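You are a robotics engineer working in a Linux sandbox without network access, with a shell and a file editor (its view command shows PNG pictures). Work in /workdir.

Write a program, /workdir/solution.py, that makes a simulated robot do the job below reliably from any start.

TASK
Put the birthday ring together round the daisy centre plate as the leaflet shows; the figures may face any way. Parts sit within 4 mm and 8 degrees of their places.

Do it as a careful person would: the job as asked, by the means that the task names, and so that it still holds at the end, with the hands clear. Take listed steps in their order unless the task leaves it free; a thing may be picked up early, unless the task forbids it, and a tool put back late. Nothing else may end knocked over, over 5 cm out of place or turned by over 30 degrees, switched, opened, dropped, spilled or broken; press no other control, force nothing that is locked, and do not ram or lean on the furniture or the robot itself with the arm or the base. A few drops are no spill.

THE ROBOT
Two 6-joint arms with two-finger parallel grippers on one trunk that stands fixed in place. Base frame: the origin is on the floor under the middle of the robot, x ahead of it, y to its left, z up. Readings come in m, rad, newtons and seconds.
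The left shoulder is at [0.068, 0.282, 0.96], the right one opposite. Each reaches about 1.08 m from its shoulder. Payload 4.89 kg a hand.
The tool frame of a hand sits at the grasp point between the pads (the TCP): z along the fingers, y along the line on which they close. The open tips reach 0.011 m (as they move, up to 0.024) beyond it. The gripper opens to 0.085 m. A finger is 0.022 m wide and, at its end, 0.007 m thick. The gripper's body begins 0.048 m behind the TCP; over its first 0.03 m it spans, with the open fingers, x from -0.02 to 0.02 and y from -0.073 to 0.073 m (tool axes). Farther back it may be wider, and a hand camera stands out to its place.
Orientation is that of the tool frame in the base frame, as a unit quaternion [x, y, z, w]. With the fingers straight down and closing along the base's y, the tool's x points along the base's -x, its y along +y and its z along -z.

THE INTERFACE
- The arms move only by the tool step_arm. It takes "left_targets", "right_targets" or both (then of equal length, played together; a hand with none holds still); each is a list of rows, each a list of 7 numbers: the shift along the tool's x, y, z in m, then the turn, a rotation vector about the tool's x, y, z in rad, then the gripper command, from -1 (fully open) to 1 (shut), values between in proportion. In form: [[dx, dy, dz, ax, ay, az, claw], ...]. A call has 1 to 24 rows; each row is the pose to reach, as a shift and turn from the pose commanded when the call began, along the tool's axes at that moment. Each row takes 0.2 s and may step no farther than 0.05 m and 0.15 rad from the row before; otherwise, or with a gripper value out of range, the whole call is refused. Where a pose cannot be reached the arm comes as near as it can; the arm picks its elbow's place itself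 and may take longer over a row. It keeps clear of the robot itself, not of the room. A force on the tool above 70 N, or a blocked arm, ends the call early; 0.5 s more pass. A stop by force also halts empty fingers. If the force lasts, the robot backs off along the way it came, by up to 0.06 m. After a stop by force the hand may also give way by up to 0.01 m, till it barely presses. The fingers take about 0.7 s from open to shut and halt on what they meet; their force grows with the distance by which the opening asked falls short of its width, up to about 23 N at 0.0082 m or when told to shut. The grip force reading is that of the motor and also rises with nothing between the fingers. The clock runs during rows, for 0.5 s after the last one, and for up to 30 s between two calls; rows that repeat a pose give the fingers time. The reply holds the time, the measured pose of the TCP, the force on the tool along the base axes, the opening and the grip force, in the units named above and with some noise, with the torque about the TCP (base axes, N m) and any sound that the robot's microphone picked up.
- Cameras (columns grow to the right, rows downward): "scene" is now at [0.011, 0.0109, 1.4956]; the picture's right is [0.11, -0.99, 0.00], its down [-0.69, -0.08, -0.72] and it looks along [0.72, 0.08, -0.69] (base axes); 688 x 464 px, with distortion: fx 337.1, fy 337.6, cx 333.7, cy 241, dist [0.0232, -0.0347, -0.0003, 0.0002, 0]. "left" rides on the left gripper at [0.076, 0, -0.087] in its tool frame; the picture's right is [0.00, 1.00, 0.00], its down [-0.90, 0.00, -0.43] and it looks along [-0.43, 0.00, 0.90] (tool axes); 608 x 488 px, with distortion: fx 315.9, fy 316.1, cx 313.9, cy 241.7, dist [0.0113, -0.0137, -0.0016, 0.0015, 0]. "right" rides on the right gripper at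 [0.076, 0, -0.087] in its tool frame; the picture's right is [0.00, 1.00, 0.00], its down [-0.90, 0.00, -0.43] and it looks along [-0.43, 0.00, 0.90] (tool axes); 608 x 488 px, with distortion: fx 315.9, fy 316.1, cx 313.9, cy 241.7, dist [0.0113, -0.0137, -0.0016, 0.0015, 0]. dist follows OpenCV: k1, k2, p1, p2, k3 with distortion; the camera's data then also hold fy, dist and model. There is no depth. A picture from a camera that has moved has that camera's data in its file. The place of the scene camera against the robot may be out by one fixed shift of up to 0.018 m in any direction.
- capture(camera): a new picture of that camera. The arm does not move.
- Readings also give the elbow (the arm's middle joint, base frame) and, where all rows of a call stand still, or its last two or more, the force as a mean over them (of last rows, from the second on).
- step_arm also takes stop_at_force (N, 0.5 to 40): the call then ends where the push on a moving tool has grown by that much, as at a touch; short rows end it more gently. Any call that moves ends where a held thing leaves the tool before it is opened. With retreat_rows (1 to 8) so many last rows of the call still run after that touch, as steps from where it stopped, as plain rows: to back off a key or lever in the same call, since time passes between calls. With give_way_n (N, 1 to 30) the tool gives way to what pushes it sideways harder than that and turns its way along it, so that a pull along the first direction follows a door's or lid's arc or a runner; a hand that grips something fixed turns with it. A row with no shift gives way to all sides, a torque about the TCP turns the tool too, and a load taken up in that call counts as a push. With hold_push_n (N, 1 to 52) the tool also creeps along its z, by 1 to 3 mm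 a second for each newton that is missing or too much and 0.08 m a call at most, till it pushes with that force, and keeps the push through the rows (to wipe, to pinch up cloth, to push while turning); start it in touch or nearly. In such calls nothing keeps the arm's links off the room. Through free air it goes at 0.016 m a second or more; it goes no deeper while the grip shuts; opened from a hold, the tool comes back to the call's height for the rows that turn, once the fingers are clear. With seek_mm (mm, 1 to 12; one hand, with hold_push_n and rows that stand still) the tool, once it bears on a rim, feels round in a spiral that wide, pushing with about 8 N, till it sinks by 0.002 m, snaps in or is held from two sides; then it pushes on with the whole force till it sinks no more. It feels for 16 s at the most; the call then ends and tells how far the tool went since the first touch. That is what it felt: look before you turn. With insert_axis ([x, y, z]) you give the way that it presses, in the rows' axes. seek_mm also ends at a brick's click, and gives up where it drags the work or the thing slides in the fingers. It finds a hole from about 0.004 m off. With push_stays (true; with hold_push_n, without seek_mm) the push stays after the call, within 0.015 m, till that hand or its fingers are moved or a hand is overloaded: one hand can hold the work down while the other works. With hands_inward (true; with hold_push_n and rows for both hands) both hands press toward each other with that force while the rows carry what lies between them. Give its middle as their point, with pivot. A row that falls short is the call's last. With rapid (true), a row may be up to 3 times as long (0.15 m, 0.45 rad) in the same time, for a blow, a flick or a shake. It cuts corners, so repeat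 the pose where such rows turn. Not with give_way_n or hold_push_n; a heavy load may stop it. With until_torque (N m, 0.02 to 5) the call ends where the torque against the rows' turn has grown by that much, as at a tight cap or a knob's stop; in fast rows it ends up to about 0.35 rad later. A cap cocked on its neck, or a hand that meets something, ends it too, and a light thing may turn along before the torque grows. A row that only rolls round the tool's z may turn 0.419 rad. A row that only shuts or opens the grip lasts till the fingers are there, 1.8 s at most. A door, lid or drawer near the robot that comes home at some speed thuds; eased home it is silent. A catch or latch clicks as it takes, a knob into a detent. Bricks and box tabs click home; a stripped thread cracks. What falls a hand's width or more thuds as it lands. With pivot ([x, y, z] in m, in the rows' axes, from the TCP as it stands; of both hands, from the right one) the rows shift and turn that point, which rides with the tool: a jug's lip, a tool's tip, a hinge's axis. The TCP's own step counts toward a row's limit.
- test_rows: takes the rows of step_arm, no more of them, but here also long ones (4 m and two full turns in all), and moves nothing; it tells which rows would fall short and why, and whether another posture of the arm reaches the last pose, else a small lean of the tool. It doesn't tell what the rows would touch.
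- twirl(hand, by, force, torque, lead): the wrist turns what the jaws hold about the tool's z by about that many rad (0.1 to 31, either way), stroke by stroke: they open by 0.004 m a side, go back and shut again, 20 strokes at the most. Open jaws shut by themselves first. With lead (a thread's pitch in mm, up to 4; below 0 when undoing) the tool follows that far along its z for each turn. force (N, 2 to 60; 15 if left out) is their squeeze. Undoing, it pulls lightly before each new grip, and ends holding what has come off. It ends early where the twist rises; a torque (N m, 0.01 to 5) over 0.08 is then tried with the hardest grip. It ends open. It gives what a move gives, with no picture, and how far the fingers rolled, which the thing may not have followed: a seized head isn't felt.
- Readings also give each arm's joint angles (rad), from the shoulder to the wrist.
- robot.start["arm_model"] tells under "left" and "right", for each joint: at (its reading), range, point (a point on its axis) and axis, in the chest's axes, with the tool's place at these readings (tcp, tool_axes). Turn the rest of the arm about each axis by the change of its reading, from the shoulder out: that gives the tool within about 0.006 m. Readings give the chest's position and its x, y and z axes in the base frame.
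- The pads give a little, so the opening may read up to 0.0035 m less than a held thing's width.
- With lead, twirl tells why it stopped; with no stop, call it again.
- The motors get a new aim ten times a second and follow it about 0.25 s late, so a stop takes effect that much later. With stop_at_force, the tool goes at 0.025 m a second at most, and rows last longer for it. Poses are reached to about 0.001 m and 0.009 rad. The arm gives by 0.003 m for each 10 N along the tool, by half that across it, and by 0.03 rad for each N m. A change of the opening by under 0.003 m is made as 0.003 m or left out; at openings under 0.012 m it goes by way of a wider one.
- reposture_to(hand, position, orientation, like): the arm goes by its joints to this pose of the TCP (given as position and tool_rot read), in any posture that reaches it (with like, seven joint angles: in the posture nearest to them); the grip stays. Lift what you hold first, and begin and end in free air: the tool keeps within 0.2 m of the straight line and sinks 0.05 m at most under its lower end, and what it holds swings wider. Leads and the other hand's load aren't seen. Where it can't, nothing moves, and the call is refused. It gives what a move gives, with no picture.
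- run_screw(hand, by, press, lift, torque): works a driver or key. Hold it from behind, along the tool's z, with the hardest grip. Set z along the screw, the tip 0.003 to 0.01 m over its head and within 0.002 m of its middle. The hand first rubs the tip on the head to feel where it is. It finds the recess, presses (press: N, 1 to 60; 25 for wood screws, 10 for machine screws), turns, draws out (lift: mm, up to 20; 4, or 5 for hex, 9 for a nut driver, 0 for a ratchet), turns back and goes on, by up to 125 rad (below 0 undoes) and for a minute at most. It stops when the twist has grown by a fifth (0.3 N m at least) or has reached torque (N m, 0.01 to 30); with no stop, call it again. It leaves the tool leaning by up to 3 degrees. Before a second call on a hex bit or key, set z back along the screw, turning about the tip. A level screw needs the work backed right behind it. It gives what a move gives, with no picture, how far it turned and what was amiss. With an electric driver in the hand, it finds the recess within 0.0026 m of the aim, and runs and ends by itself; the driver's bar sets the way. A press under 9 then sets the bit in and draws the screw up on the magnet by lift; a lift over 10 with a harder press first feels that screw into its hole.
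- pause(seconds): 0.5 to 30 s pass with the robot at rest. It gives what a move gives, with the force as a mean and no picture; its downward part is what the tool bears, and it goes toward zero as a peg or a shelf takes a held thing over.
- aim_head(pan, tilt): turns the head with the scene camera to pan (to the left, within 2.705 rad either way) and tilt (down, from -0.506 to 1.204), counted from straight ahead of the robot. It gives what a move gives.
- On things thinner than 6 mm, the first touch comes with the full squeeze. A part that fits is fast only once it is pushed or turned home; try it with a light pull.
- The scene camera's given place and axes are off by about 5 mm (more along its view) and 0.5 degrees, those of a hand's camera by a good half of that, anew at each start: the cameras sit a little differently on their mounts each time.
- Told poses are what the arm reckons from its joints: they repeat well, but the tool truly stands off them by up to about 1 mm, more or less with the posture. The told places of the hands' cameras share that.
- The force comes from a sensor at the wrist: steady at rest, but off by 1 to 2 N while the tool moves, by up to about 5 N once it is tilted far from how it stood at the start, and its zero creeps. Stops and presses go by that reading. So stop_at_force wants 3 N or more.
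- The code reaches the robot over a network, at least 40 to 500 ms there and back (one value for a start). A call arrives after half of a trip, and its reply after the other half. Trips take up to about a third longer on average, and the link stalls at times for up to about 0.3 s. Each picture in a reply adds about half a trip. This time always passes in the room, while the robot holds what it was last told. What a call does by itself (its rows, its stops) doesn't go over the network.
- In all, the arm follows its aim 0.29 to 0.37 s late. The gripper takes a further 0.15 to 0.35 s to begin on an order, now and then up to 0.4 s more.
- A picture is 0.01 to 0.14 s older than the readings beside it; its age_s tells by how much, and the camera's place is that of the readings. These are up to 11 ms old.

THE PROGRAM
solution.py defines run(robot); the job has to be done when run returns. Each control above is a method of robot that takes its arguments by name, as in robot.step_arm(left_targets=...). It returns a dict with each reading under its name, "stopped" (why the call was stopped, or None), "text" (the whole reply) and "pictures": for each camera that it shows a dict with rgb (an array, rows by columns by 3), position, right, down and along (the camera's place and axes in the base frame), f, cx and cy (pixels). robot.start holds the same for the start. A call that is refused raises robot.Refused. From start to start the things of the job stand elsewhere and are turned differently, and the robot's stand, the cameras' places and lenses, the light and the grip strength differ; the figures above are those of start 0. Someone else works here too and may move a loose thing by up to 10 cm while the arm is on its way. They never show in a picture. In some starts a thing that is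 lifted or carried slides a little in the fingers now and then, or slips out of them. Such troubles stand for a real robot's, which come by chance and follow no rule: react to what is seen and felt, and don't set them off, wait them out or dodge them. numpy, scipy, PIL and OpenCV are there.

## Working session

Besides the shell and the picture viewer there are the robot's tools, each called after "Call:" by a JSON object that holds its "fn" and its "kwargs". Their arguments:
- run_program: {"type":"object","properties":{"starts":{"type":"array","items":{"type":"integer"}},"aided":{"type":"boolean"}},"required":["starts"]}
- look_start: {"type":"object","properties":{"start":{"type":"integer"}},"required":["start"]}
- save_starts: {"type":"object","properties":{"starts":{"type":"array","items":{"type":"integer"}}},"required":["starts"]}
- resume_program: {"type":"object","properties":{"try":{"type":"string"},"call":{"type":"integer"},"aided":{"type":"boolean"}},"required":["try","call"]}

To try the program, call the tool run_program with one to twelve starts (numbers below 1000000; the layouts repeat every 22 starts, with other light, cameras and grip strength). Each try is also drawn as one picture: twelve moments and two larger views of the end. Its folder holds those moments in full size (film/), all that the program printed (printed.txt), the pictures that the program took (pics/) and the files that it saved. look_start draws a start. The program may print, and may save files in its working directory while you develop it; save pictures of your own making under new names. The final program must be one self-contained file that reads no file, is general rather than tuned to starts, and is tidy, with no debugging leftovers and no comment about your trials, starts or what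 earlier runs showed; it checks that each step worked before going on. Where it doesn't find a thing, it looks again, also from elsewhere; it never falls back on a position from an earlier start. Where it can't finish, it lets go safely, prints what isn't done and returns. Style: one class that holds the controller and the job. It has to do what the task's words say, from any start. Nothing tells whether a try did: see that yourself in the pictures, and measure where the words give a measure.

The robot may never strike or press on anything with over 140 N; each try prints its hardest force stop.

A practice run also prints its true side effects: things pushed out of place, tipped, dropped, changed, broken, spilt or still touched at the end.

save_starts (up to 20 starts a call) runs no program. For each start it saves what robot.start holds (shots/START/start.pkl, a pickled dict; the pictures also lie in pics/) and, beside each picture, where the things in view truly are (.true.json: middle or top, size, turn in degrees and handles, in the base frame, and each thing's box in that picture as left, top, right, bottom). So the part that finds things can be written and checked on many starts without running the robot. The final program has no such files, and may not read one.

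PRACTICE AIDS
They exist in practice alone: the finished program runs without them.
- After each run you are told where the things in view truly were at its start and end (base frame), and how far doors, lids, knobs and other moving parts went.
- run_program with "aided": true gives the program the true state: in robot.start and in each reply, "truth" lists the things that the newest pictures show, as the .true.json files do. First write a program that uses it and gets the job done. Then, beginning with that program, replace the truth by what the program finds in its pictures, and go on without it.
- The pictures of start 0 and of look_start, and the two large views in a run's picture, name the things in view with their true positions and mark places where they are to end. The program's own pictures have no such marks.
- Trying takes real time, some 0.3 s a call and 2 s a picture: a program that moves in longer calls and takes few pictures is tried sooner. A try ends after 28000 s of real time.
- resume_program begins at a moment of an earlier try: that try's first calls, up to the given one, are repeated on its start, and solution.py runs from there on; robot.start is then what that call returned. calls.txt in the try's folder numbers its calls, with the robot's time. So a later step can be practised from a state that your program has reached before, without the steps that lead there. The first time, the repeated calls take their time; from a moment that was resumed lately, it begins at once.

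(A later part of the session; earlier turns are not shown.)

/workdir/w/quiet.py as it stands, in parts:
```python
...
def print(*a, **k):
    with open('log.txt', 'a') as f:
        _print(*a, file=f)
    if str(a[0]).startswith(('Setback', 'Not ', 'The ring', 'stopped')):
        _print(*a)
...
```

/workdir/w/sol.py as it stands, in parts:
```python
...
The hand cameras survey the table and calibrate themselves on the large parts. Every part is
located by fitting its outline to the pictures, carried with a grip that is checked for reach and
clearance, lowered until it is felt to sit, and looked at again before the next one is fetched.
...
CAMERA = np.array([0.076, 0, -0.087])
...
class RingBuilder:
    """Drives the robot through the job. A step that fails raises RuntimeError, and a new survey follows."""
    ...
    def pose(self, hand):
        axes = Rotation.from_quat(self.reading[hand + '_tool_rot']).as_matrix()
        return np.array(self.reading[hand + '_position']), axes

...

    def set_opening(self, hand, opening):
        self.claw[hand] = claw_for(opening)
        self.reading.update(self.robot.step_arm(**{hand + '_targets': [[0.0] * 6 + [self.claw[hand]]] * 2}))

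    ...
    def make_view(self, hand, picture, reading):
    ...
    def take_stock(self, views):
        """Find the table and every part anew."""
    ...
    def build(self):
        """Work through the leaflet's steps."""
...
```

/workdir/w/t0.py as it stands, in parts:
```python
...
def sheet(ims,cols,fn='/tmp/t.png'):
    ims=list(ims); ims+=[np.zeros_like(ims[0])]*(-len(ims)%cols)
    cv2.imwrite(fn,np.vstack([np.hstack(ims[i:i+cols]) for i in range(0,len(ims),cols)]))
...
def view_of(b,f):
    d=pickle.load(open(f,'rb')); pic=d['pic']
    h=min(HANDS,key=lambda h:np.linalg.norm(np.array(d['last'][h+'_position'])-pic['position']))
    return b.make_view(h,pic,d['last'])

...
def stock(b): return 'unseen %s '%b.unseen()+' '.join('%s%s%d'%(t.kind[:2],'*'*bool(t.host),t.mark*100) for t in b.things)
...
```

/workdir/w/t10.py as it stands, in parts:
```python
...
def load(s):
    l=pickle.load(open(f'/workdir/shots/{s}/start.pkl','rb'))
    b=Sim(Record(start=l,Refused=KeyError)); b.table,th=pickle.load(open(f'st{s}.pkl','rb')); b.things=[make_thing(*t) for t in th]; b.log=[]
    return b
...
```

Call:
{"fn": "run_program", "kwargs": {"starts": [220,221,222,223,224,225,226,227,228,229,230]}}

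```text
start 220: the program ran to its end; ended at 666 s after 371 calls; force stops 0; side effects: none; picture: runs/030_start220/film.png
truly, at the start (base frame, m): daisy centre plate middle [0.881, 0.132, 0.75], turned -176.0 degrees; green ring piece middle [0.85, 0.345, 0.75], turned 0.0 degrees; brass candle holder middle [0.624, -0.163, 0.752], turned 109.0 degrees; cream candle middle [0.808, -0.073, 0.779], turned -85.0 degrees; heart figure middle [0.729, -0.014, 0.764], turned 161.0 degrees; yellow ring piece middle [0.656, 0.367, 0.75], turned 1.0 degrees; brass candle holder middle [0.662, 0.187, 0.752], turned -7.0 degrees; cream candle middle [0.813, -0.126, 0.779], turned -85.0 degrees; daisy figure middle [0.883, -0.117, 0.767], turned -20.0 degrees; orange ring piece middle [0.977, 0.347, 0.75], turned -5.0 degrees; brass candle holder middle [0.757, 0.04, 0.752], turned -52.0 degrees; cream candle middle [0.818, -0.179, 0.779], turned -85.0 degrees; ladybird figure middle [0.916, -0.173, 0.77], turned 109.0 degrees; blue ring piece middle [0.759, 0.354, 0.75], turned 0.0 degrees; brass candle holder middle [0.924, -0.274, 0.752], turned 61.0 degrees; cream candle middle [0.822, -0.232, 0.779], turned -85.0 degrees
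truly, at the end (base frame, m): daisy centre plate middle [0.881, 0.132, 0.75], turned -176.0 degrees; green ring piece middle [0.8, 0.127, 0.75], turned -176.0 degrees; brass candle holder middle [0.796, 0.161, 0.759], turned 114.0 degrees; cream candle middle [0.966, 0.104, 0.787], turned -68.0 degrees; heart figure middle [0.801, 0.093, 0.771], turned 165.0 degrees; yellow ring piece middle [0.886, 0.052, 0.75], turned -86.0 degrees; brass candle holder middle [0.852, 0.047, 0.759], turned -10.0 degrees; cream candle middle [0.796, 0.162, 0.787], turned -77.0 degrees; daisy figure middle [0.921, 0.052, 0.774], turned 30.0 degrees; orange ring piece middle [0.961, 0.138, 0.75], turned 5.0 degrees; brass candle holder middle [0.966, 0.104, 0.759], turned -63.0 degrees; cream candle middle [0.91, 0.218, 0.787], turned -55.0 degrees; ladybird figure middle [0.96, 0.172, 0.777], turned -180.0 degrees; blue ring piece middle [0.876, 0.213, 0.75], turned 94.0 degrees; cream candle middle [0.852, 0.048, 0.787], turned -67.0 degrees; fir figure middle [0.841, 0.212, 0.778], turned 127.0 degrees
The ring is complete.

start 221: the program ran to its end; ended at 779 s after 376 calls; force stops 0; side effects: none; picture: runs/030_start221/film.png
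truly, at the start (base frame, m): daisy centre plate middle [0.756, 0.13, 0.75], turned -5.0 degrees; green ring piece middle [0.933, 0.228, 0.75], turned -10.0 degrees; brass candle holder middle [0.966, 0.057, 0.752], turned 86.0 degrees; cream candle middle [0.857, -0.066, 0.779], turned -90.0 degrees; heart figure middle [0.864, 0.006, 0.764], turned -175.0 degrees; yellow ring piece middle [0.666, 0.363, 0.75], turned -1.0 degrees; brass candle holder middle [0.678, -0.263, 0.752], turned 114.0 degrees; cream candle middle [0.857, -0.119, 0.779], turned -90.0 degrees; daisy figure middle [0.831, -0.289, 0.767], turned 80.0 degrees; orange ring piece middle [1.01, 0.382, 0.75], turned 96.0 degrees; brass candle holder middle [0.717, 0.004, 0.752], turned 17.0 degrees; cream candle middle [0.857, -0.172, 0.779], turned -90.0 degrees; ladybird figure middle [0.64, -0.086, 0.77], turned -17.0 degrees; blue ring piece middle [0.8, 0.37, 0.75], turned 19.0 degrees; brass candle holder middle [0.92, -0.132, 0.752], turned 71.0 degrees; cream candle middle [0.857, -0.225, 0.779], turned -90.0 degrees
truly, at the end (base frame, m): daisy centre plate middle [0.757, 0.129, 0.75], turned -5.0 degrees; green ring piece middle [0.676, 0.136, 0.75], turned 175.0 degrees; brass candle holder middle [0.715, 0.049, 0.759], turned 89.0 degrees; cream candle middle [0.798, 0.209, 0.787], turned -65.0 degrees; heart figure middle [0.671, 0.102, 0.771], turned 165.0 degrees; yellow ring piece middle [0.749, 0.048, 0.75], turned -95.0 degrees; brass candle holder middle [0.798, 0.208, 0.759], turned 158.0 degrees; cream candle middle [0.714, 0.049, 0.787], turned -75.0 degrees; daisy figure middle [0.784, 0.042, 0.774], turned 30.0 degrees; orange ring piece middle [0.837, 0.122,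 0.75], turned -4.0 degrees; brass candle holder middle [0.837, 0.088, 0.759], turned -56.0 degrees; cream candle middle [0.677, 0.171, 0.787], turned -66.0 degrees; ladybird figure middle [0.842, 0.156, 0.777], turned -15.0 degrees; blue ring piece middle [0.764, 0.209, 0.75], turned 85.0 degrees; brass candle holder middle [0.677, 0.171, 0.759], turned 70.0 degrees; cream candle middle [0.837, 0.088, 0.787], turned -65.0 degrees
Setback: the green is not where it was
The ring is complete.

start 222: the program ran to its end; ended at 740 s after 407 calls; force stops 0; side effects: none; picture: runs/030_start222/film.png
truly, at the start (base frame, m): daisy centre plate middle [0.692, 0.112, 0.75], turned -170.0 degrees; green ring piece middle [0.787, 0.361, 0.75], turned 172.0 degrees; brass candle holder middle [0.614, -0.106, 0.752], turned -82.0 degrees; cream candle middle [0.857, -0.066, 0.779], turned -90.0 degrees; heart figure middle [0.959, -0.087, 0.764], turned 128.0 degrees; yellow ring piece middle [0.687, 0.393, 0.75], turned 3.0 degrees; brass candle holder middle [0.684, -0.092, 0.752], turned 76.0 degrees; cream candle middle [0.857, -0.119, 0.779], turned -90.0 degrees; daisy figure middle [0.887, 0.015, 0.767], turned -155.0 degrees; orange ring piece middle [0.96, 0.377, 0.75], turned 167.0 degrees; brass candle holder middle [0.651, -0.265, 0.752], turned -10.0 degrees; cream candle middle [0.857, -0.172, 0.779], turned -90.0 degrees; ladybird figure middle [1.014, -0.001, 0.77], turned 53.0 degrees; blue ring piece middle [0.899, 0.124, 0.75], turned -87.0 degrees; brass candle holder middle [0.663, -0.021, 0.752], turned 157.0 degrees; cream candle middle [0.857, -0.225, 0.779], turned -90.0 degrees
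truly, at the end (base frame, m): daisy centre plate middle [0.716, 0.114, 0.75], turned -170.0 degrees; green ring piece middle [0.702, 0.193, 0.75], turned 100.0 degrees; brass candle holder middle [0.805, 0.094, 0.759], turned -84.0 degrees; cream candle middle [0.736, 0.202, 0.787], turned -75.0 degrees; heart figure middle [0.668, 0.19, 0.771], turned -150.0 degrees; yellow ring piece middle [0.636, 0.099, 0.75], turned -170.0 degrees; brass candle holder middle [0.627, 0.133, 0.759], turned 60.0 degrees; cream candle middle [0.805, 0.094, 0.787], turned -67.0 degrees; daisy figure middle [0.639, 0.065, 0.774], turned -150.0 degrees; orange ring piece middle [0.729, 0.034, 0.75], turned -80.0 degrees; brass candle holder middle [0.695, 0.026, 0.759], turned 106.0 degrees; cream candle middle [0.695, 0.026, 0.787], turned -72.0 degrees; ladybird figure middle [0.764, 0.038, 0.777], turned -15.0 degrees; blue ring piece middle [0.796, 0.128, 0.75], turned 10.0 degrees; brass candle holder middle [0.736, 0.202, 0.759], turned -110.0 degrees; cream candle middle [0.627, 0.133, 0.787], turned -68.0 degrees
Setback: the holder is not where it was
The ring is complete.

start 223: the program ran to its end; ended at 744 s after 406 calls; force stops 0; side effects: none; picture: runs/030_start223/film.png
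truly, at the start (base frame, m): daisy centre plate middle [0.75, 0.1, 0.75], turned -12.0 degrees; green ring piece middle [0.857, 0.314, 0.75], turned -4.0 degrees; brass candle holder middle [0.95, 0.056, 0.752], turned 122.0 degrees; cream candle middle [0.831, -0.053, 0.779], turned -83.0 degrees; heart figure middle [0.954, -0.29, 0.764], turned 22.0 degrees; yellow ring piece middle [0.665, 0.36, 0.75], turned 7.0 degrees; brass candle holder middle [0.63, -0.172, 0.752], turned -46.0 degrees; cream candle middle [0.837, -0.106, 0.779], turned -83.0 degrees; daisy figure middle [0.752, -0.306, 0.767], turned 163.0 degrees; orange ring piece middle [0.979, 0.27, 0.75], turned -164.0 degrees; brass candle holder middle [0.625, -0.107, 0.752], turned 64.0 degrees; cream candle middle [0.844, -0.158, 0.779], turned -83.0 degrees; ladybird figure middle [0.902, 0.137, 0.77], turned -167.0 degrees; blue ring piece middle [0.764, 0.345, 0.75], turned 0.0 degrees; brass candle holder middle [1.041, -0.236, 0.752], turned -56.0 degrees; cream candle middle [0.85, -0.211, 0.779], turned -83.0 degrees
truly, at the end (base frame, m): daisy centre plate middle [0.749, 0.1, 0.75], turned -13.0 degrees; green ring piece middle [0.768, 0.179, 0.75], turned 76.0 degrees; brass candle holder middle [0.697, 0.028, 0.759], turned 124.0 degrees; cream candle middle [0.803, 0.172, 0.787], turned -66.0 degrees; heart figure middle [0.735, 0.189, 0.771], turned 45.0 degrees; yellow ring piece middle [0.67, 0.119, 0.75], turned 168.0 degrees; brass candle holder middle [0.675, 0.153, 0.759], turned -38.0 degrees; cream candle middle [0.674, 0.153, 0.787], turned -59.0 degrees; daisy figure middle [0.66, 0.086, 0.774], turned -150.0 degrees; orange ring piece middle [0.731, 0.022, 0.75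], turned -104.0 degrees; brass candle holder middle [0.803, 0.172, 0.759], turned 77.0 degrees; cream candle middle [0.823, 0.048, 0.787], turned -66.0 degrees; ladybird figure middle [0.764, 0.011, 0.777], turned 165.0 degrees; blue ring piece middle [0.828, 0.081, 0.75], turned -14.0 degrees; brass candle holder middle [0.823, 0.048, 0.759], turned 9.0 degrees; cream candle middle [0.697, 0.028, 0.787], turned -55.0 degrees
Setback: the holder does not go down
The ring is complete.

start 224: the program ran to its end; ended at 734 s after 310 calls; force stops 0; side effects: none; picture: runs/030_start224/film.png
truly, at the start (base frame, m): daisy centre plate middle [0.858, 0.109, 0.75], turned 120.0 degrees; green ring piece middle [0.85, 0.345, 0.75], turned 0.0 degrees; brass candle holder middle [1.013, -0.072, 0.752], turned -95.0 degrees; cream candle middle [0.796, -0.064, 0.779], turned -96.0 degrees; heart figure middle [0.66, 0.036, 0.764], turned 105.0 degrees; yellow ring piece middle [0.655, 0.346, 0.75], turned -2.0 degrees; brass candle holder middle [0.873, -0.167, 0.752], turned 105.0 degrees; cream candle middle [0.79, -0.116, 0.779], turned -96.0 degrees; daisy figure middle [0.901, -0.113, 0.767], turned -82.0 degrees; orange ring piece middle [0.973, 0.334, 0.75], turned 10.0 degrees; brass candle holder middle [0.616, 0.129, 0.752], turned 147.0 degrees; cream candle middle [0.784, -0.169, 0.779], turned -96.0 degrees; ladybird figure middle [1.006, -0.186, 0.77], turned 77.0 degrees; blue ring piece middle [0.746, 0.365, 0.75], turned 3.0 degrees; brass candle holder middle [0.715, 0.069, 0.752], turned 165.0 degrees; cream candle middle [0.778, -0.222, 0.779], turned -96.0 degrees
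truly, at the end (base frame, m): daisy centre plate middle [0.859, 0.108, 0.75], turned 120.0 degrees; green ring piece middle [0.789, 0.067, 0.75], turned -150.0 degrees; brass candle holder middle [1.013, -0.072, 0.752], turned -95.0 degrees; cream candle middle [0.796, -0.064, 0.779], turned -96.0 degrees; heart figure middle [0.66, 0.036, 0.764], turned 105.0 degrees; yellow ring piece middle [0.899, 0.038, 0.75], turned -60.0 degrees; brass candle holder middle [0.873, -0.167, 0.752], turned 105.0 degrees; cream candle middle [0.79, -0.116, 0.779], turned -96.0 degrees; daisy figure middle [0.901, -0.113, 0.767], turned -82.0 degrees; orange ring piece middle [0.938, 0.16, 0.763], turned 35.0 degrees; brass candle holder middle [0.616, 0.129, 0.752], turned 147.0 degrees; cream candle middle [0.784, -0.169, 0.779], turned -96.0 degrees; ladybird figure middle [1.006, -0.186, 0.77], turned 77.0 degrees; blue ring piece middle [0.818, 0.178, 0.75], turned 121.0 degrees; brass candle holder middle [0.715, 0.069, 0.752], turned 165.0 degrees; cream candle middle [0.778, -0.222, 0.779], turned -96.0 degrees
Setback: the orange is not where it was
Setback: the orange did not stay where it was put
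Not found: orange
Not put in: orange, holder, daisy, heart, fir, ladybird, candle

start 225: the program ran to its end; ended at 942 s after 468 calls; force stops 0; side effects: none; picture: runs/030_start225/film.png
truly, at the start (base frame, m): daisy centre plate middle [0.894, 0.147, 0.75], turned 179.0 degrees; green ring piece middle [0.9, 0.345, 0.75], turned 0.0 degrees; brass candle holder middle [0.715, 0.13, 0.752], turned -89.0 degrees; cream candle middle [0.907, -0.066, 0.779], turned -90.0 degrees; heart figure middle [0.764, 0.007, 0.764], turned 40.0 degrees; yellow ring piece middle [0.723, 0.375, 0.75], turned 3.0 degrees; brass candle holder middle [0.71, -0.179, 0.752], turned -80.0 degrees; cream candle middle [0.907, -0.119, 0.779], turned -90.0 degrees; daisy figure middle [1.037, -0.041, 0.767], turned -59.0 degrees; orange ring piece middle [1.032, 0.335, 0.75], turned -4.0 degrees; brass candle holder middle [0.702, 0.08, 0.752], turned 8.0 degrees; cream candle middle [0.907, -0.172, 0.779], turned -90.0 degrees; ladybird figure middle [0.731, 0.217, 0.77], turned -27.0 degrees; blue ring piece middle [0.813, 0.368, 0.75], turned 179.0 degrees; brass candle holder middle [0.763, 0.067, 0.752], turned -56.0 degrees; cream candle middle [0.907, -0.225, 0.779], turned -90.0 degrees
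truly, at the end (base frame, m): daisy centre plate middle [0.893, 0.147, 0.75], turned 179.0 degrees; green ring piece middle [0.812, 0.148, 0.75], turned 179.0 degrees; brass candle holder middle [0.81, 0.182, 0.759], turned -111.0 degrees; cream candle middle [0.929, 0.229, 0.787], turned -61.0 degrees; heart figure middle [0.809, 0.113, 0.771], turned -15.0 degrees; yellow ring piece middle [0.892, 0.066, 0.75], turned -91.0 degrees; brass candle holder middle [0.976, 0.112, 0.759], turned -84.0 degrees; cream candle middle [0.977, 0.112, 0.787], turned -72.0 degrees; daisy figure middle [0.926, 0.064, 0.774], turned -15.0 degrees; orange ring piece middle [0.974, 0.146, 0.75], turned -1.0 degrees; brass candle holder middle [0.857, 0.064, 0.759], turned 7.0 degrees; cream candle middle [0.857, 0.064, 0.787], turned -74.0 degrees; ladybird figure middle [0.977, 0.18, 0.777], turned -15.0 degrees; blue ring piece middle [0.894, 0.228, 0.75], turned 89.0 degrees; brass candle holder middle [0.929, 0.23, 0.759], turned -21.0 degrees; cream candle middle [0.811, 0.182, 0.787], turned -70.0 degrees
Setback: the holder is not where it was
The ring is complete.

start 226: the program did not end by itself; ended at 55 s after 29 calls; force stops 0; side effects: none; picture: runs/030_start226/film.png
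truly, at the start (base frame, m): daisy centre plate middle [0.833, 0.079, 0.75], turned -84.0 degrees; green ring piece middle [0.875, 0.331, 0.75], turned -8.0 degrees; brass candle holder middle [0.836, -0.318, 0.752], turned -70.0 degrees; cream candle middle [0.833, -0.096, 0.779], turned -107.0 degrees; heart figure middle [0.945, 0.219, 0.764], turned 99.0 degrees; yellow ring piece middle [0.661, 0.359, 0.75], turned 177.0 degrees; brass candle holder middle [0.656, 0.202, 0.752], turned 124.0 degrees; cream candle middle [0.818, -0.146, 0.779], turned -107.0 degrees; daisy figure middle [0.967, 0.007, 0.767], turned 148.0 degrees; orange ring piece middle [0.987, 0.411, 0.75], turned -175.0 degrees; brass candle holder middle [0.68, 0.022, 0.752], turned 12.0 degrees; cream candle middle [0.803, -0.197, 0.779], turned -107.0 degrees; ladybird figure middle [0.782, 0.216, 0.77], turned -100.0 degrees; blue ring piece middle [0.764, 0.345, 0.75], turned 0.0 degrees; brass candle holder middle [0.62, 0.061, 0.752], turned -163.0 degrees; cream candle middle [0.788, -0.248, 0.779], turned -107.0 degrees
truly, at the end (base frame, m): daisy centre plate middle [0.833, 0.079, 0.75], turned -84.0 degrees; green ring piece middle [0.875, 0.331, 0.75], turned -8.0 degrees; brass candle holder middle [0.836, -0.318, 0.752], turned -70.0 degrees; cream candle middle [0.833, -0.096, 0.779], turned -107.0 degrees; heart figure middle [0.945, 0.219, 0.764], turned 99.0 degrees; yellow ring piece middle [0.661, 0.359, 0.75], turned 177.0 degrees; brass candle holder middle [0.656, 0.202, 0.752], turned 124.0 degrees; cream candle middle [0.818, -0.146, 0.779], turned -107.0 degrees; daisy figure middle [0.967, 0.007, 0.767], turned 148.0 degrees; orange ring piece middle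 [0.987, 0.411, 0.75], turned -175.0 degrees; brass candle holder middle [0.68, 0.022, 0.752], turned 12.0 degrees; cream candle middle [0.803, -0.197, 0.779], turned -107.0 degrees; ladybird figure middle [0.782, 0.216, 0.77], turned -100.0 degrees; blue ring piece middle [0.764, 0.345, 0.75], turned 0.0 degrees; brass candle holder middle [0.62, 0.061, 0.752], turned -163.0 degrees; cream candle middle [0.788, -0.248, 0.779], turned -107.0 degrees

start 227: the program ran to its end; ended at 705 s after 379 calls; force stops 0; side effects: none; picture: runs/030_start227/film.png
truly, at the start (base frame, m): daisy centre plate middle [0.85, 0.141, 0.75], turned -179.0 degrees; green ring piece middle [0.664, 0.185, 0.75], turned 28.0 degrees; brass candle holder middle [0.672, -0.053, 0.752], turned 41.0 degrees; cream candle middle [0.857, -0.016, 0.779], turned -90.0 degrees; heart figure middle [0.773, -0.227, 0.764], turned -95.0 degrees; yellow ring piece middle [0.66, 0.395, 0.75], turned 174.0 degrees; brass candle holder middle [0.952, -0.076, 0.752], turned -65.0 degrees; cream candle middle [0.857, -0.069, 0.779], turned -90.0 degrees; daisy figure middle [0.979, 0.101, 0.767], turned 61.0 degrees; orange ring piece middle [0.902, 0.395, 0.75], turned 45.0 degrees; brass candle holder middle [0.945, -0.012, 0.752], turned 60.0 degrees; cream candle middle [0.857, -0.122, 0.779], turned -90.0 degrees; ladybird figure middle [0.643, 0.012, 0.77], turned -143.0 degrees; blue ring piece middle [0.756, 0.417, 0.75], turned 1.0 degrees; brass candle holder middle [0.824, -0.248, 0.752], turned 107.0 degrees; cream candle middle [0.857, -0.175, 0.779], turned -90.0 degrees
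truly, at the end (base frame, m): daisy centre plate middle [0.85, 0.142, 0.75], turned -180.0 degrees; green ring piece middle [0.932, 0.142, 0.75], turned -1.0 degrees; brass candle holder middle [0.934, 0.107, 0.759], turned 68.0 degrees; cream candle middle [0.934, 0.107, 0.787], turned -79.0 degrees; heart figure middle [0.934, 0.176, 0.771], turned 0.0 degrees; yellow ring piece middle [0.85, 0.223, 0.75], turned 91.0 degrees; brass candle holder middle [0.817, 0.058, 0.759], turned -64.0 degrees; cream candle middle [0.884, 0.225, 0.787], turned -77.0 degrees; daisy figure middle [0.815, 0.225, 0.774], turned 0.0 degrees; orange ring piece middle [0.769, 0.142, 0.75], turned -179.0 degrees; brass candle holder middle [0.884, 0.225, 0.759], turned 78.0 degrees; cream candle middle [0.766, 0.175, 0.787], turned -67.0 degrees; ladybird figure middle [0.767, 0.108, 0.777], turned 166.0 degrees; blue ring piece middle [0.851, 0.06, 0.75], turned -90.0 degrees; brass candle holder middle [0.766, 0.176, 0.759], turned 127.0 degrees; cream candle middle [0.817, 0.058, 0.787], turned -63.0 degrees
Setback: the orange slipped out of the fingers
The ring is complete.

start 228: the program ran to its end; ended at 765 s after 387 calls; force stops 0; side effects: none; picture: runs/030_start228/film.png
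truly, at the start (base frame, m): daisy centre plate middle [0.932, 0.182, 0.75], turned 178.0 degrees; green ring piece middle [0.86, 0.375, 0.75], turned -6.0 degrees; brass candle holder middle [0.716, -0.255, 0.752], turned 79.0 degrees; cream candle middle [0.879, 0.026, 0.779], turned -83.0 degrees; heart figure middle [0.738, 0.167, 0.764], turned -77.0 degrees; yellow ring piece middle [0.671, 0.284, 0.75], turned 4.0 degrees; brass candle holder middle [0.656, 0.089, 0.752], turned -109.0 degrees; cream candle middle [0.886, -0.027, 0.779], turned -83.0 degrees; daisy figure middle [0.771, -0.283, 0.767], turned -81.0 degrees; orange ring piece middle [1.003, 0.382, 0.75], turned 15.0 degrees; brass candle holder middle [0.694, -0.143, 0.752], turned 67.0 degrees; cream candle middle [0.893, -0.08, 0.779], turned -83.0 degrees; ladybird figure middle [0.683, -0.076, 0.77], turned -172.0 degrees; blue ring piece middle [0.764, 0.345, 0.75], turned 0.0 degrees; brass candle holder middle [0.912, -0.226, 0.752], turned 7.0 degrees; cream candle middle [0.899, -0.132, 0.779], turned -83.0 degrees
truly, at the end (base frame, m): daisy centre plate middle [0.896, 0.182, 0.75], turned 178.0 degrees; green ring piece middle [0.815, 0.186, 0.75], turned 178.0 degrees; brass candle holder middle [0.978, 0.145, 0.759], turned 82.0 degrees; cream candle middle [0.978, 0.145, 0.787], turned -74.0 degrees; heart figure middle [0.811, 0.151, 0.771], turned -15.0 degrees; yellow ring piece middle [0.892, 0.102, 0.75], turned -92.0 degrees; brass candle holder middle [0.813, 0.22, 0.759], turned -129.0 degrees; cream candle middle [0.813, 0.22, 0.787], turned -56.0 degrees; daisy figure middle [0.927, 0.098, 0.774], turned 30.0 degrees; orange ring piece middle [0.976, 0.18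, 0.75], turned -2.0 degrees; brass candle holder middle [0.932, 0.264, 0.759], turned 101.0 degrees; cream candle middle [0.932, 0.264, 0.787], turned -48.0 degrees; ladybird figure middle [0.979, 0.214, 0.777], turned 165.0 degrees; blue ring piece middle [0.898, 0.263, 0.75], turned 88.0 degrees; brass candle holder middle [0.858, 0.101, 0.759], turned 38.0 degrees; cream candle middle [0.858, 0.101, 0.787], turned -59.0 degrees
The ring is complete.

start 229: the program ran to its end; ended at 916 s after 418 calls; force stops 0; side effects: none; picture: runs/030_start229/film.png
truly, at the start (base frame, m): daisy centre plate middle [0.708, 0.142, 0.75], turned 171.0 degrees; green ring piece middle [0.903, 0.196, 0.75], turned -137.0 degrees; brass candle holder middle [1.037, -0.149, 0.752], turned 106.0 degrees; cream candle middle [0.857, -0.066, 0.779], turned -90.0 degrees; heart figure middle [0.795, -0.303, 0.764], turned -120.0 degrees; yellow ring piece middle [0.69, 0.425, 0.75], turned -67.0 degrees; brass candle holder middle [0.7, -0.008, 0.752], turned -37.0 degrees; cream candle middle [0.857, -0.119, 0.779], turned -90.0 degrees; daisy figure middle [0.807, 0.018, 0.767], turned -159.0 degrees; orange ring piece middle [0.962, 0.391, 0.75], turned 4.0 degrees; brass candle holder middle [0.88, 0.066, 0.752], turned -109.0 degrees; cream candle middle [0.857, -0.172, 0.779], turned -90.0 degrees; ladybird figure middle [0.918, -0.032, 0.77], turned 100.0 degrees; blue ring piece middle [0.842, 0.398, 0.75], turned -3.0 degrees; brass candle holder middle [0.652, -0.112, 0.752], turned -8.0 degrees; cream candle middle [0.857, -0.225, 0.779], turned -90.0 degrees
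truly, at the end (base frame, m): daisy centre plate middle [0.708, 0.141, 0.75], turned 171.0 degrees; green ring piece middle [0.628, 0.154, 0.75], turned 171.0 degrees; brass candle holder middle [0.784, 0.094, 0.759], turned 123.0 degrees; cream candle middle [0.756, 0.218, 0.787], turned -61.0 degrees; heart figure middle [0.62, 0.12, 0.771], turned -150.0 degrees; yellow ring piece middle [0.695, 0.062, 0.75], turned -99.0 degrees; brass candle holder middle [0.756, 0.218, 0.759], turned 9.0 degrees; cream candle middle [0.632, 0.188, 0.787], turned -74.0 degrees; daisy figure middle [0.729, 0.054, 0.774], turned -150.0 degrees; orange ring piece middle [0.788, 0.128, 0.75], turned -10.0 degrees; brass candle holder middle [0.661, 0.065, 0.759], turned -104.0 degrees; cream candle middle [0.784, 0.093, 0.787], turned -68.0 degrees; ladybird figure middle [0.796, 0.161, 0.777], turned 165.0 degrees; blue ring piece middle [0.721, 0.221, 0.75], turned 81.0 degrees; brass candle holder middle [0.631, 0.188, 0.759], turned 22.0 degrees; cream candle middle [0.662, 0.066, 0.787], turned -67.0 degrees
Setback: the yellow slipped out of the fingers
Setback: the yellow slipped out of the fingers
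The ring is complete.

start 230: the program did not end by itself; ended at 52 s after 29 calls; force stops 0; side effects: none; picture: runs/030_start230/film.png
truly, at the start (base frame, m): daisy centre plate middle [0.729, 0.217, 0.75], turned -72.0 degrees; green ring piece middle [0.883, 0.486, 0.75], turned 15.0 degrees; brass candle holder middle [0.918, -0.169, 0.752], turned 121.0 degrees; cream candle middle [0.857, 0.034, 0.779], turned -90.0 degrees; heart figure middle [0.942, -0.114, 0.764], turned -71.0 degrees; yellow ring piece middle [0.639, 0.466, 0.75], turned 156.0 degrees; brass candle holder middle [0.924, -0.005, 0.752], turned 161.0 degrees; cream candle middle [0.857, -0.019, 0.779], turned -90.0 degrees; daisy figure middle [0.857, -0.187, 0.767], turned -70.0 degrees; orange ring piece middle [0.912, 0.201, 0.75], turned 9.0 degrees; brass candle holder middle [0.646, -0.058, 0.752], turned -55.0 degrees; cream candle middle [0.857, -0.072, 0.779], turned -90.0 degrees; ladybird figure middle [0.668, 0.076, 0.77], turned -90.0 degrees; blue ring piece middle [0.768, 0.459, 0.75], turned -8.0 degrees; brass candle holder middle [0.646, -0.161, 0.752], turned -65.0 degrees; cream candle middle [0.857, -0.125, 0.779], turned -90.0 degrees
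truly, at the end (base frame, m): daisy centre plate middle [0.729, 0.217, 0.75], turned -72.0 degrees; green ring piece middle [0.883, 0.486, 0.75], turned 15.0 degrees; brass candle holder middle [0.918, -0.169, 0.752], turned 121.0 degrees; cream candle middle [0.857, 0.034, 0.779], turned -90.0 degrees; heart figure middle [0.942, -0.114, 0.764], turned -71.0 degrees; yellow ring piece middle [0.639, 0.466, 0.75], turned 156.0 degrees; brass candle holder middle [0.924, -0.005, 0.752], turned 161.0 degrees; cream candle middle [0.857, -0.019, 0.779], turned -90.0 degrees; daisy figure middle [0.857, -0.187, 0.767], turned -70.0 degrees; orange ring piece middle [0.912, 0.201, 0.75], turned 9.0 degrees; brass candle holder middle [0.646, -0.058, 0.752], turned -55.0 degrees; cream candle middle [0.857, -0.072, 0.779], turned -90.0 degrees; ladybird figure middle [0.668, 0.076, 0.77], turned -90.0 degrees; blue ring piece middle [0.768, 0.459, 0.75], turned -8.0 degrees; brass candle holder middle [0.646, -0.161, 0.752], turned -65.0 degrees; cream candle middle [0.857, -0.125, 0.779], turned -90.0 degrees
```

```bash
cd /workdir/runs; for s in 226 230 224; do echo == $s; ls 030_start$s; cat 030_start$s/printed.txt; tail -5 030_start$s/calls.txt | cut -c1-300; done; free -m; df -h /workdir /tmp; dmesg 2>/dev/null | tail
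```

```text
== 226
calls.txt
film
film.png
pics
printed.txt
solution.py
25 47.2 s capture
26 51.5 s step_arm
27 51.6 s capture
28 54.4 s step_arm
29 54.5 s capture
== 230
calls.txt
film
film.png
pics
printed.txt
solution.py
25 45.1 s capture
26 49.4 s step_arm
27 49.4 s capture
28 52.1 s step_arm
29 52.1 s capture
== 224
calls.txt
film
film.png
pics
printed.txt
solution.py
Setback: the orange is not where it was
Setback: the orange did not stay where it was put
Not found: orange
Not put in: orange, holder, daisy, heart, fir, ladybird, candle
306 720.9 s capture
307 725.2 s step_arm
308 729.1 s step_arm
309 729.4 s capture
310 734.2 s step_arm
               total        used        free      shared  buff/cache   available
Mem:            3984         341        3577          13         291        3643
Swap:              0           0           0
Filesystem      Size  Used Avail Use% Mounted on
/dev/vda        252G  3.7G   78G   5% /
/dev/vda        252G  3.7G   78G   5% /
```

View /workdir/runs/030_start224/film.png

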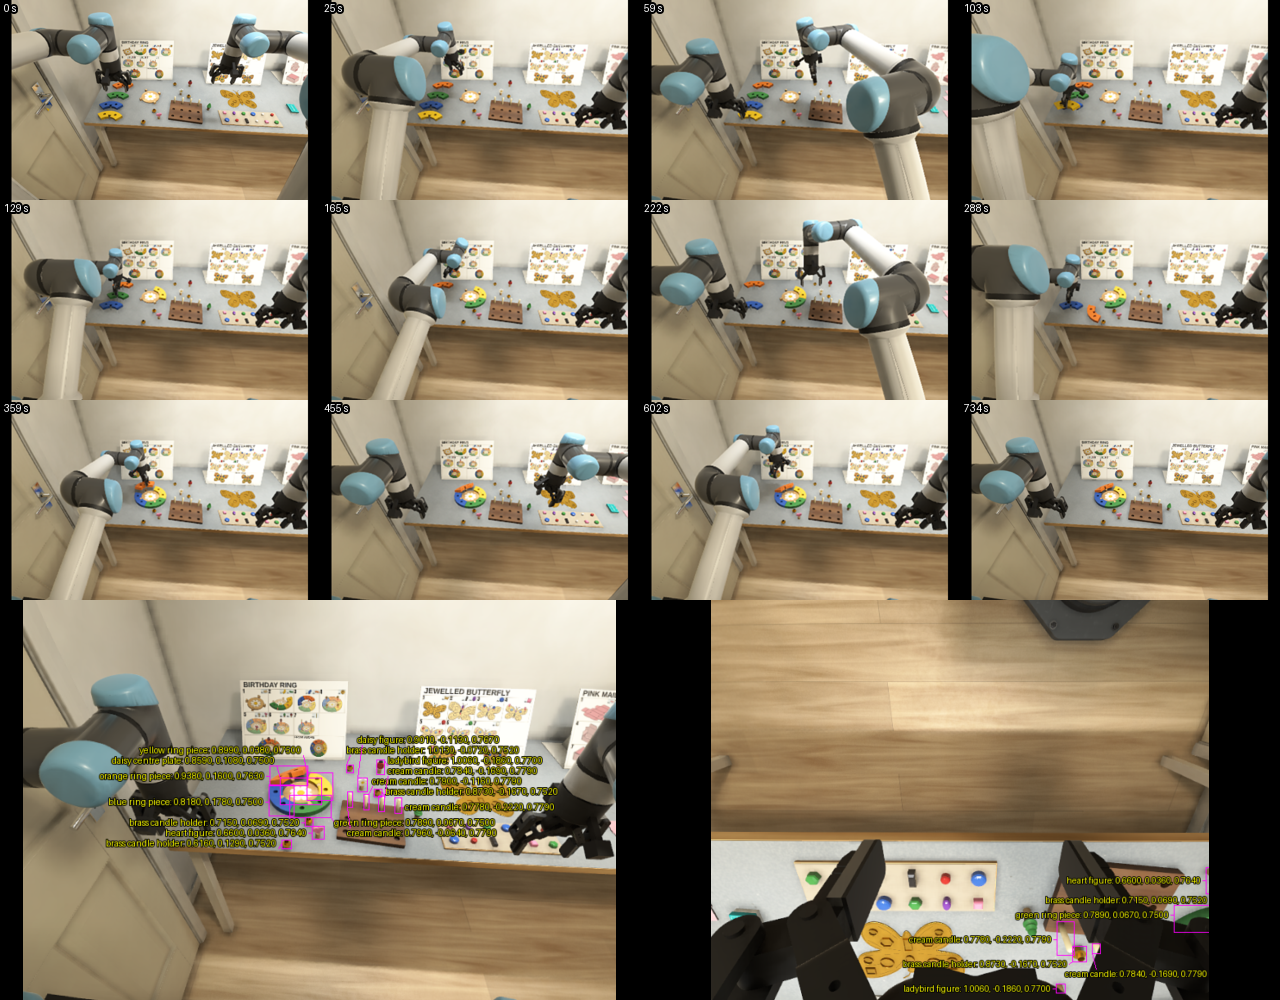

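```bash
cd /workdir/runs; ls 030_start226/pics | head -40; cat 030_start226/pics/$(ls 030_start226/pics | grep json | tail -1); echo; cat 030_start226/calls.txt | head; cat ../w/u0.py; ulimit -a | head -20
```

```text
000_left.json
000_left.png
000_right.json
000_right.png
000_scene.json
000_scene.png
003_left.json
003_left.png
006_left.json
006_left.png
009_left.json
009_left.png
011_left.json
011_left.png
015_left.json
015_left.png
018_left.json
018_left.png
020_left.json
020_left.png
024_right.json
024_right.png
027_right.json
027_right.png
029_right.json
029_right.png
032_right.json
032_right.png
034_right.json
034_right.png
037_right.json
037_right.png
{"position": [0.9021, -0.0983, 1.0366], "right": [0.7481, -0.6636, -0.002], "down": [-0.6341, -0.7156, 0.293], "along": [-0.1958, -0.2179, -0.9562], "f": 315.9, "cx": 313.9, "cy": 241.7, "fy": 316.1, "dist": [0.0113, -0.0137, -0.0016, 0.0015, 0], "model": "radial", "age_s": 0.041}
1 2.8 s step_arm
2 5.0 s step_arm
3 5.1 s capture
4 7.3 s step_arm
5 7.4 s capture
6 11.5 s step_arm
7 11.6 s capture
8 15.7 s step_arm
9 15.9 s capture
10 19.2 s step_arm
from t0 import *
import t0
MID={'holder': 12, 'candle': 35, 'fir': 31, 'heart': 24, 'daisy': 26.5, 'ladybird': 29.5}
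def true_things(vs):
    out=[]
    for v in vs:
        for t in v.truth:
            k=short(t['name'])
            if k not in SHAPES or k=='rack': continue
            c=np.array(t['centre']); y=np.radians(t['yaw'])
            if k in RING_ORDER: c[:2]+=0.0095*np.array([np.cos(y),np.sin(y)])
            c[2]=t['foot_top_z'][0]
            if not any(o.kind==k and np.linalg.norm(o.position-c)<.005 for o in out): out.append(make_thing(k,c,turn('z',y)))
    return out
def expose(gl,gr):
    def f(im,hand):
        g=gl if hand=='left' else gr
        return im if g==1 else np.clip(im.astype(np.float32)*g,0,255).round().astype(np.uint8)
    t0.FILTER=f
RUNS=['028_start%d'%s for s in (58,110,109,132,118,157,117,142)]
def gains(r,target):
    if not target: return 1,1
    import os; f='/tmp/lv_%s.pkl'%r
    if not os.path.exists(f):
        expose(1,1); b,vs=restock(r,1); lv={}
        for h in HANDS:
            cs=[]
            for v in vs:
                if v.hand==h:
                    px=project(v,grid(np.arange(.62,.98,.012),np.arange(-.34,.5,.012),[.74])); c=sample(v.rgb,px[sample(v.free,px)>.99]); cs.append(c[np.ptp(c,axis=1)<.3*c.max(1)])
            lv[h]=np.median(np.vstack(cs)[:,1])
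        pickle.dump(lv,open(f,'wb'))
    lv=pickle.load(open(f,'rb')); return [1 if lv[h]>245 and target>245 else (target-20*(h=='left' and target>245))/lv[h] for h in HANDS]
real-time non-blocking time  (microseconds, -R) unlimited
core file size              (blocks, -c) 0
data seg size               (kbytes, -d) unlimited
scheduling priority                 (-e) 0
file size                   (blocks, -f) unlimited
pending signals                     (-i) 15873
max locked memory           (kbytes, -l) 8192
max memory size             (kbytes, -m) unlimited
open files                          (-n) 20000
pipe size                (512 bytes, -p) 8
POSIX message queues         (bytes, -q) 819200
real-time priority                  (-r) 0
stack size                  (kbytes, -s) 8192
cpu time                   (seconds, -t) unlimited
max user processes                  (-u) 15873
virtual memory              (kbytes, -v) unlimited
file locks                          (-x) unlimited
```

```bash
cd /workdir/w; cat > r0.py <<'E'
"""views of a plain run, rebuilt from its saved pictures"""
from t0 import *
from PIL import Image
def files(run):
    return [f for f in sorted(glob.glob(f'/workdir/runs/{run}/pics/*.png')) if '000_' not in f and 'scene' not in f]
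TC=np.array([[0,1,0],[-0.90,0,-0.43],[-0.43,0,0.90]]).T
st=pickle.load(open('/workdir/shots/0/start.pkl','rb'))
p=st['pictures']['left']; R0=Rotation.from_quat(st['left_tool_rot']).as_matrix()
TC=R0.T@np.c_[p['right'],p['down'],p['along']]
def mounts(run):
    """told camera axes and place in the tool frame; the tool is level at the survey's first stance"""
    return TC,CAMERA
def pview(b,f,opening=0.085):
    j=json.load(open(f.replace('.png','.json'))); j['rgb']=np.array(Image.open(f).convert('RGB')); h='left' if 'left' in f else 'right'
    R=np.c_[j['right'],j['down'],j['along']]@TC.T; u,_,v=np.linalg.svd(R); R=u@v
    rd={h+'_position':np.array(j['position'])-R@CAMERA,h+'_tool_rot':Rotation.from_matrix(R).as_quat(),h+'_opening':opening}
    b.reading.update(rd)
    return b.make_view(h,j,rd)
def fresh(): return RingBuilder(Record(start=st,Refused=KeyError))
E
cat > r1.py <<'E'
import faulthandler,resource; faulthandler.enable()
from r0 import *
b=fresh(); vs=[pview(b,f) for f in files(sys.argv[1])[:13]]
b.look_round=lambda t:[]
t0_=time.time(); b.take_stock(vs); print(stock(b),time.time()-t0_,resource.getrusage(0).ru_maxrss/1024,flush=True)
def carry(m): print('carry',m.thing.kind,resource.getrusage(0).ru_maxrss/1024); raise SystemExit
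b.carry=carry; b.build()
E
for s in 226 230 220; do timeout 200 python r1.py 030_start$s; echo rc $?; done
```

```text
unseen [] ra93 pl89 ye95 or94 bl96 gr94 ho92 ho89 ho86 ho84 fi83 he89 la80 da81 ca91 ca87 ca83 ca81 13.082928657531738 953.46875
carry yellow 953.46875
rc 0
unseen [] ra85 pl89 ye95 or97 bl93 gr96 ho84 ho84 ho83 ho83 fi73 he87 la80 da74 ca89 ca87 ca85 ca83 12.150811672210693 937.0859375
carry green 937.0859375
rc 0
unseen [] ra94 pl90 ye90 or95 bl94 gr91 ho88 ho85 ho83 ho79 fi74 he84 la79 da78 ca91 ca87 ca86 ca83 13.351567506790161 938.546875
carry green 938.546875
rc 0
```

```bash
cd /workdir/w; awk '$2>325 && $2<400' ../runs/030_start224/calls.txt; python - <<'E'
from r0 import *
fs=files('030_start224')
for i,f in enumerate(fs):
    if 36<=i<=52: print(i,f[-16:],json.load(open(f.replace('.png','.json')))['position'])
E
```

```text
140 326.0 s step_arm
141 328.5 s step_arm
142 328.9 s capture
143 331.2 s step_arm
144 335.8 s step_arm
145 337.6 s step_arm
146 338.1 s capture
147 340.0 s step_arm
148 342.9 s step_arm
149 345.0 s step_arm
150 346.6 s step_arm
151 348.5 s step_arm
152 349.0 s capture
153 350.9 s step_arm
154 353.8 s step_arm
155 355.9 s step_arm
156 357.6 s step_arm
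157 359.5 s step_arm
158 359.8 s capture
159 361.6 s step_arm
160 364.8 s step_arm
161 366.8 s step_arm
162 368.5 s step_arm
163 370.3 s step_arm
164 370.6 s capture
165 372.5 s step_arm
166 375.6 s step_arm
167 377.2 s step_arm
168 378.9 s step_arm
169 379.2 s capture
170 381.3 s step_arm
171 384.7 s step_arm
172 385.2 s capture
173 387.5 s step_arm
174 387.9 s capture
175 392.9 s step_arm
176 393.4 s capture
177 398.1 s step_arm
178 398.5 s capture
36 ics/131_left.png [0.9966, 0.3919, 0.9226]
37 ics/136_left.png [0.9958, 0.3927, 0.8824]
38 ics/140_left.png [0.6931, 0.2225, 0.907]
39 ics/146_left.png [0.6932, 0.2214, 0.9219]
40 ics/151_left.png [0.7513, 0.4126, 0.9162]
41 ics/155_left.png [0.7511, 0.4117, 0.8761]
42 ics/160_left.png [0.7737, 0.1602, 0.9165]
43 ics/165_left.png [0.7748, 0.1594, 0.9151]
44 ics/170_left.png [0.6039, 0.1645, 0.8887]
45 ics/174_left.png [0.6045, 0.1653, 0.8475]
46 ics/178_left.png [0.8907, 0.23, 0.8883]
47 ics/185_left.png [0.8893, 0.2294, 0.897]
48 ics/192_left.png [0.8889, 0.2283, 0.8978]
49 ics/198_left.png [0.8895, 0.2289, 0.8984]
50 ics/204_left.png [0.889, 0.2288, 0.8872]
51 ics/207_left.png [0.6185, 0.2703, 1.1263]
52 ics/209_left.png [0.7318, 0.2735, 1.0807]
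```

```bash
cd /workdir/w; python - <<'E'
from r0 import *
fs=files('030_start224')
sheet([cv2.imread(fs[i]) for i in (45,46,47,49,50,53)],3,'/workdir/w/a.png')
E
```

```text
(no output)
```

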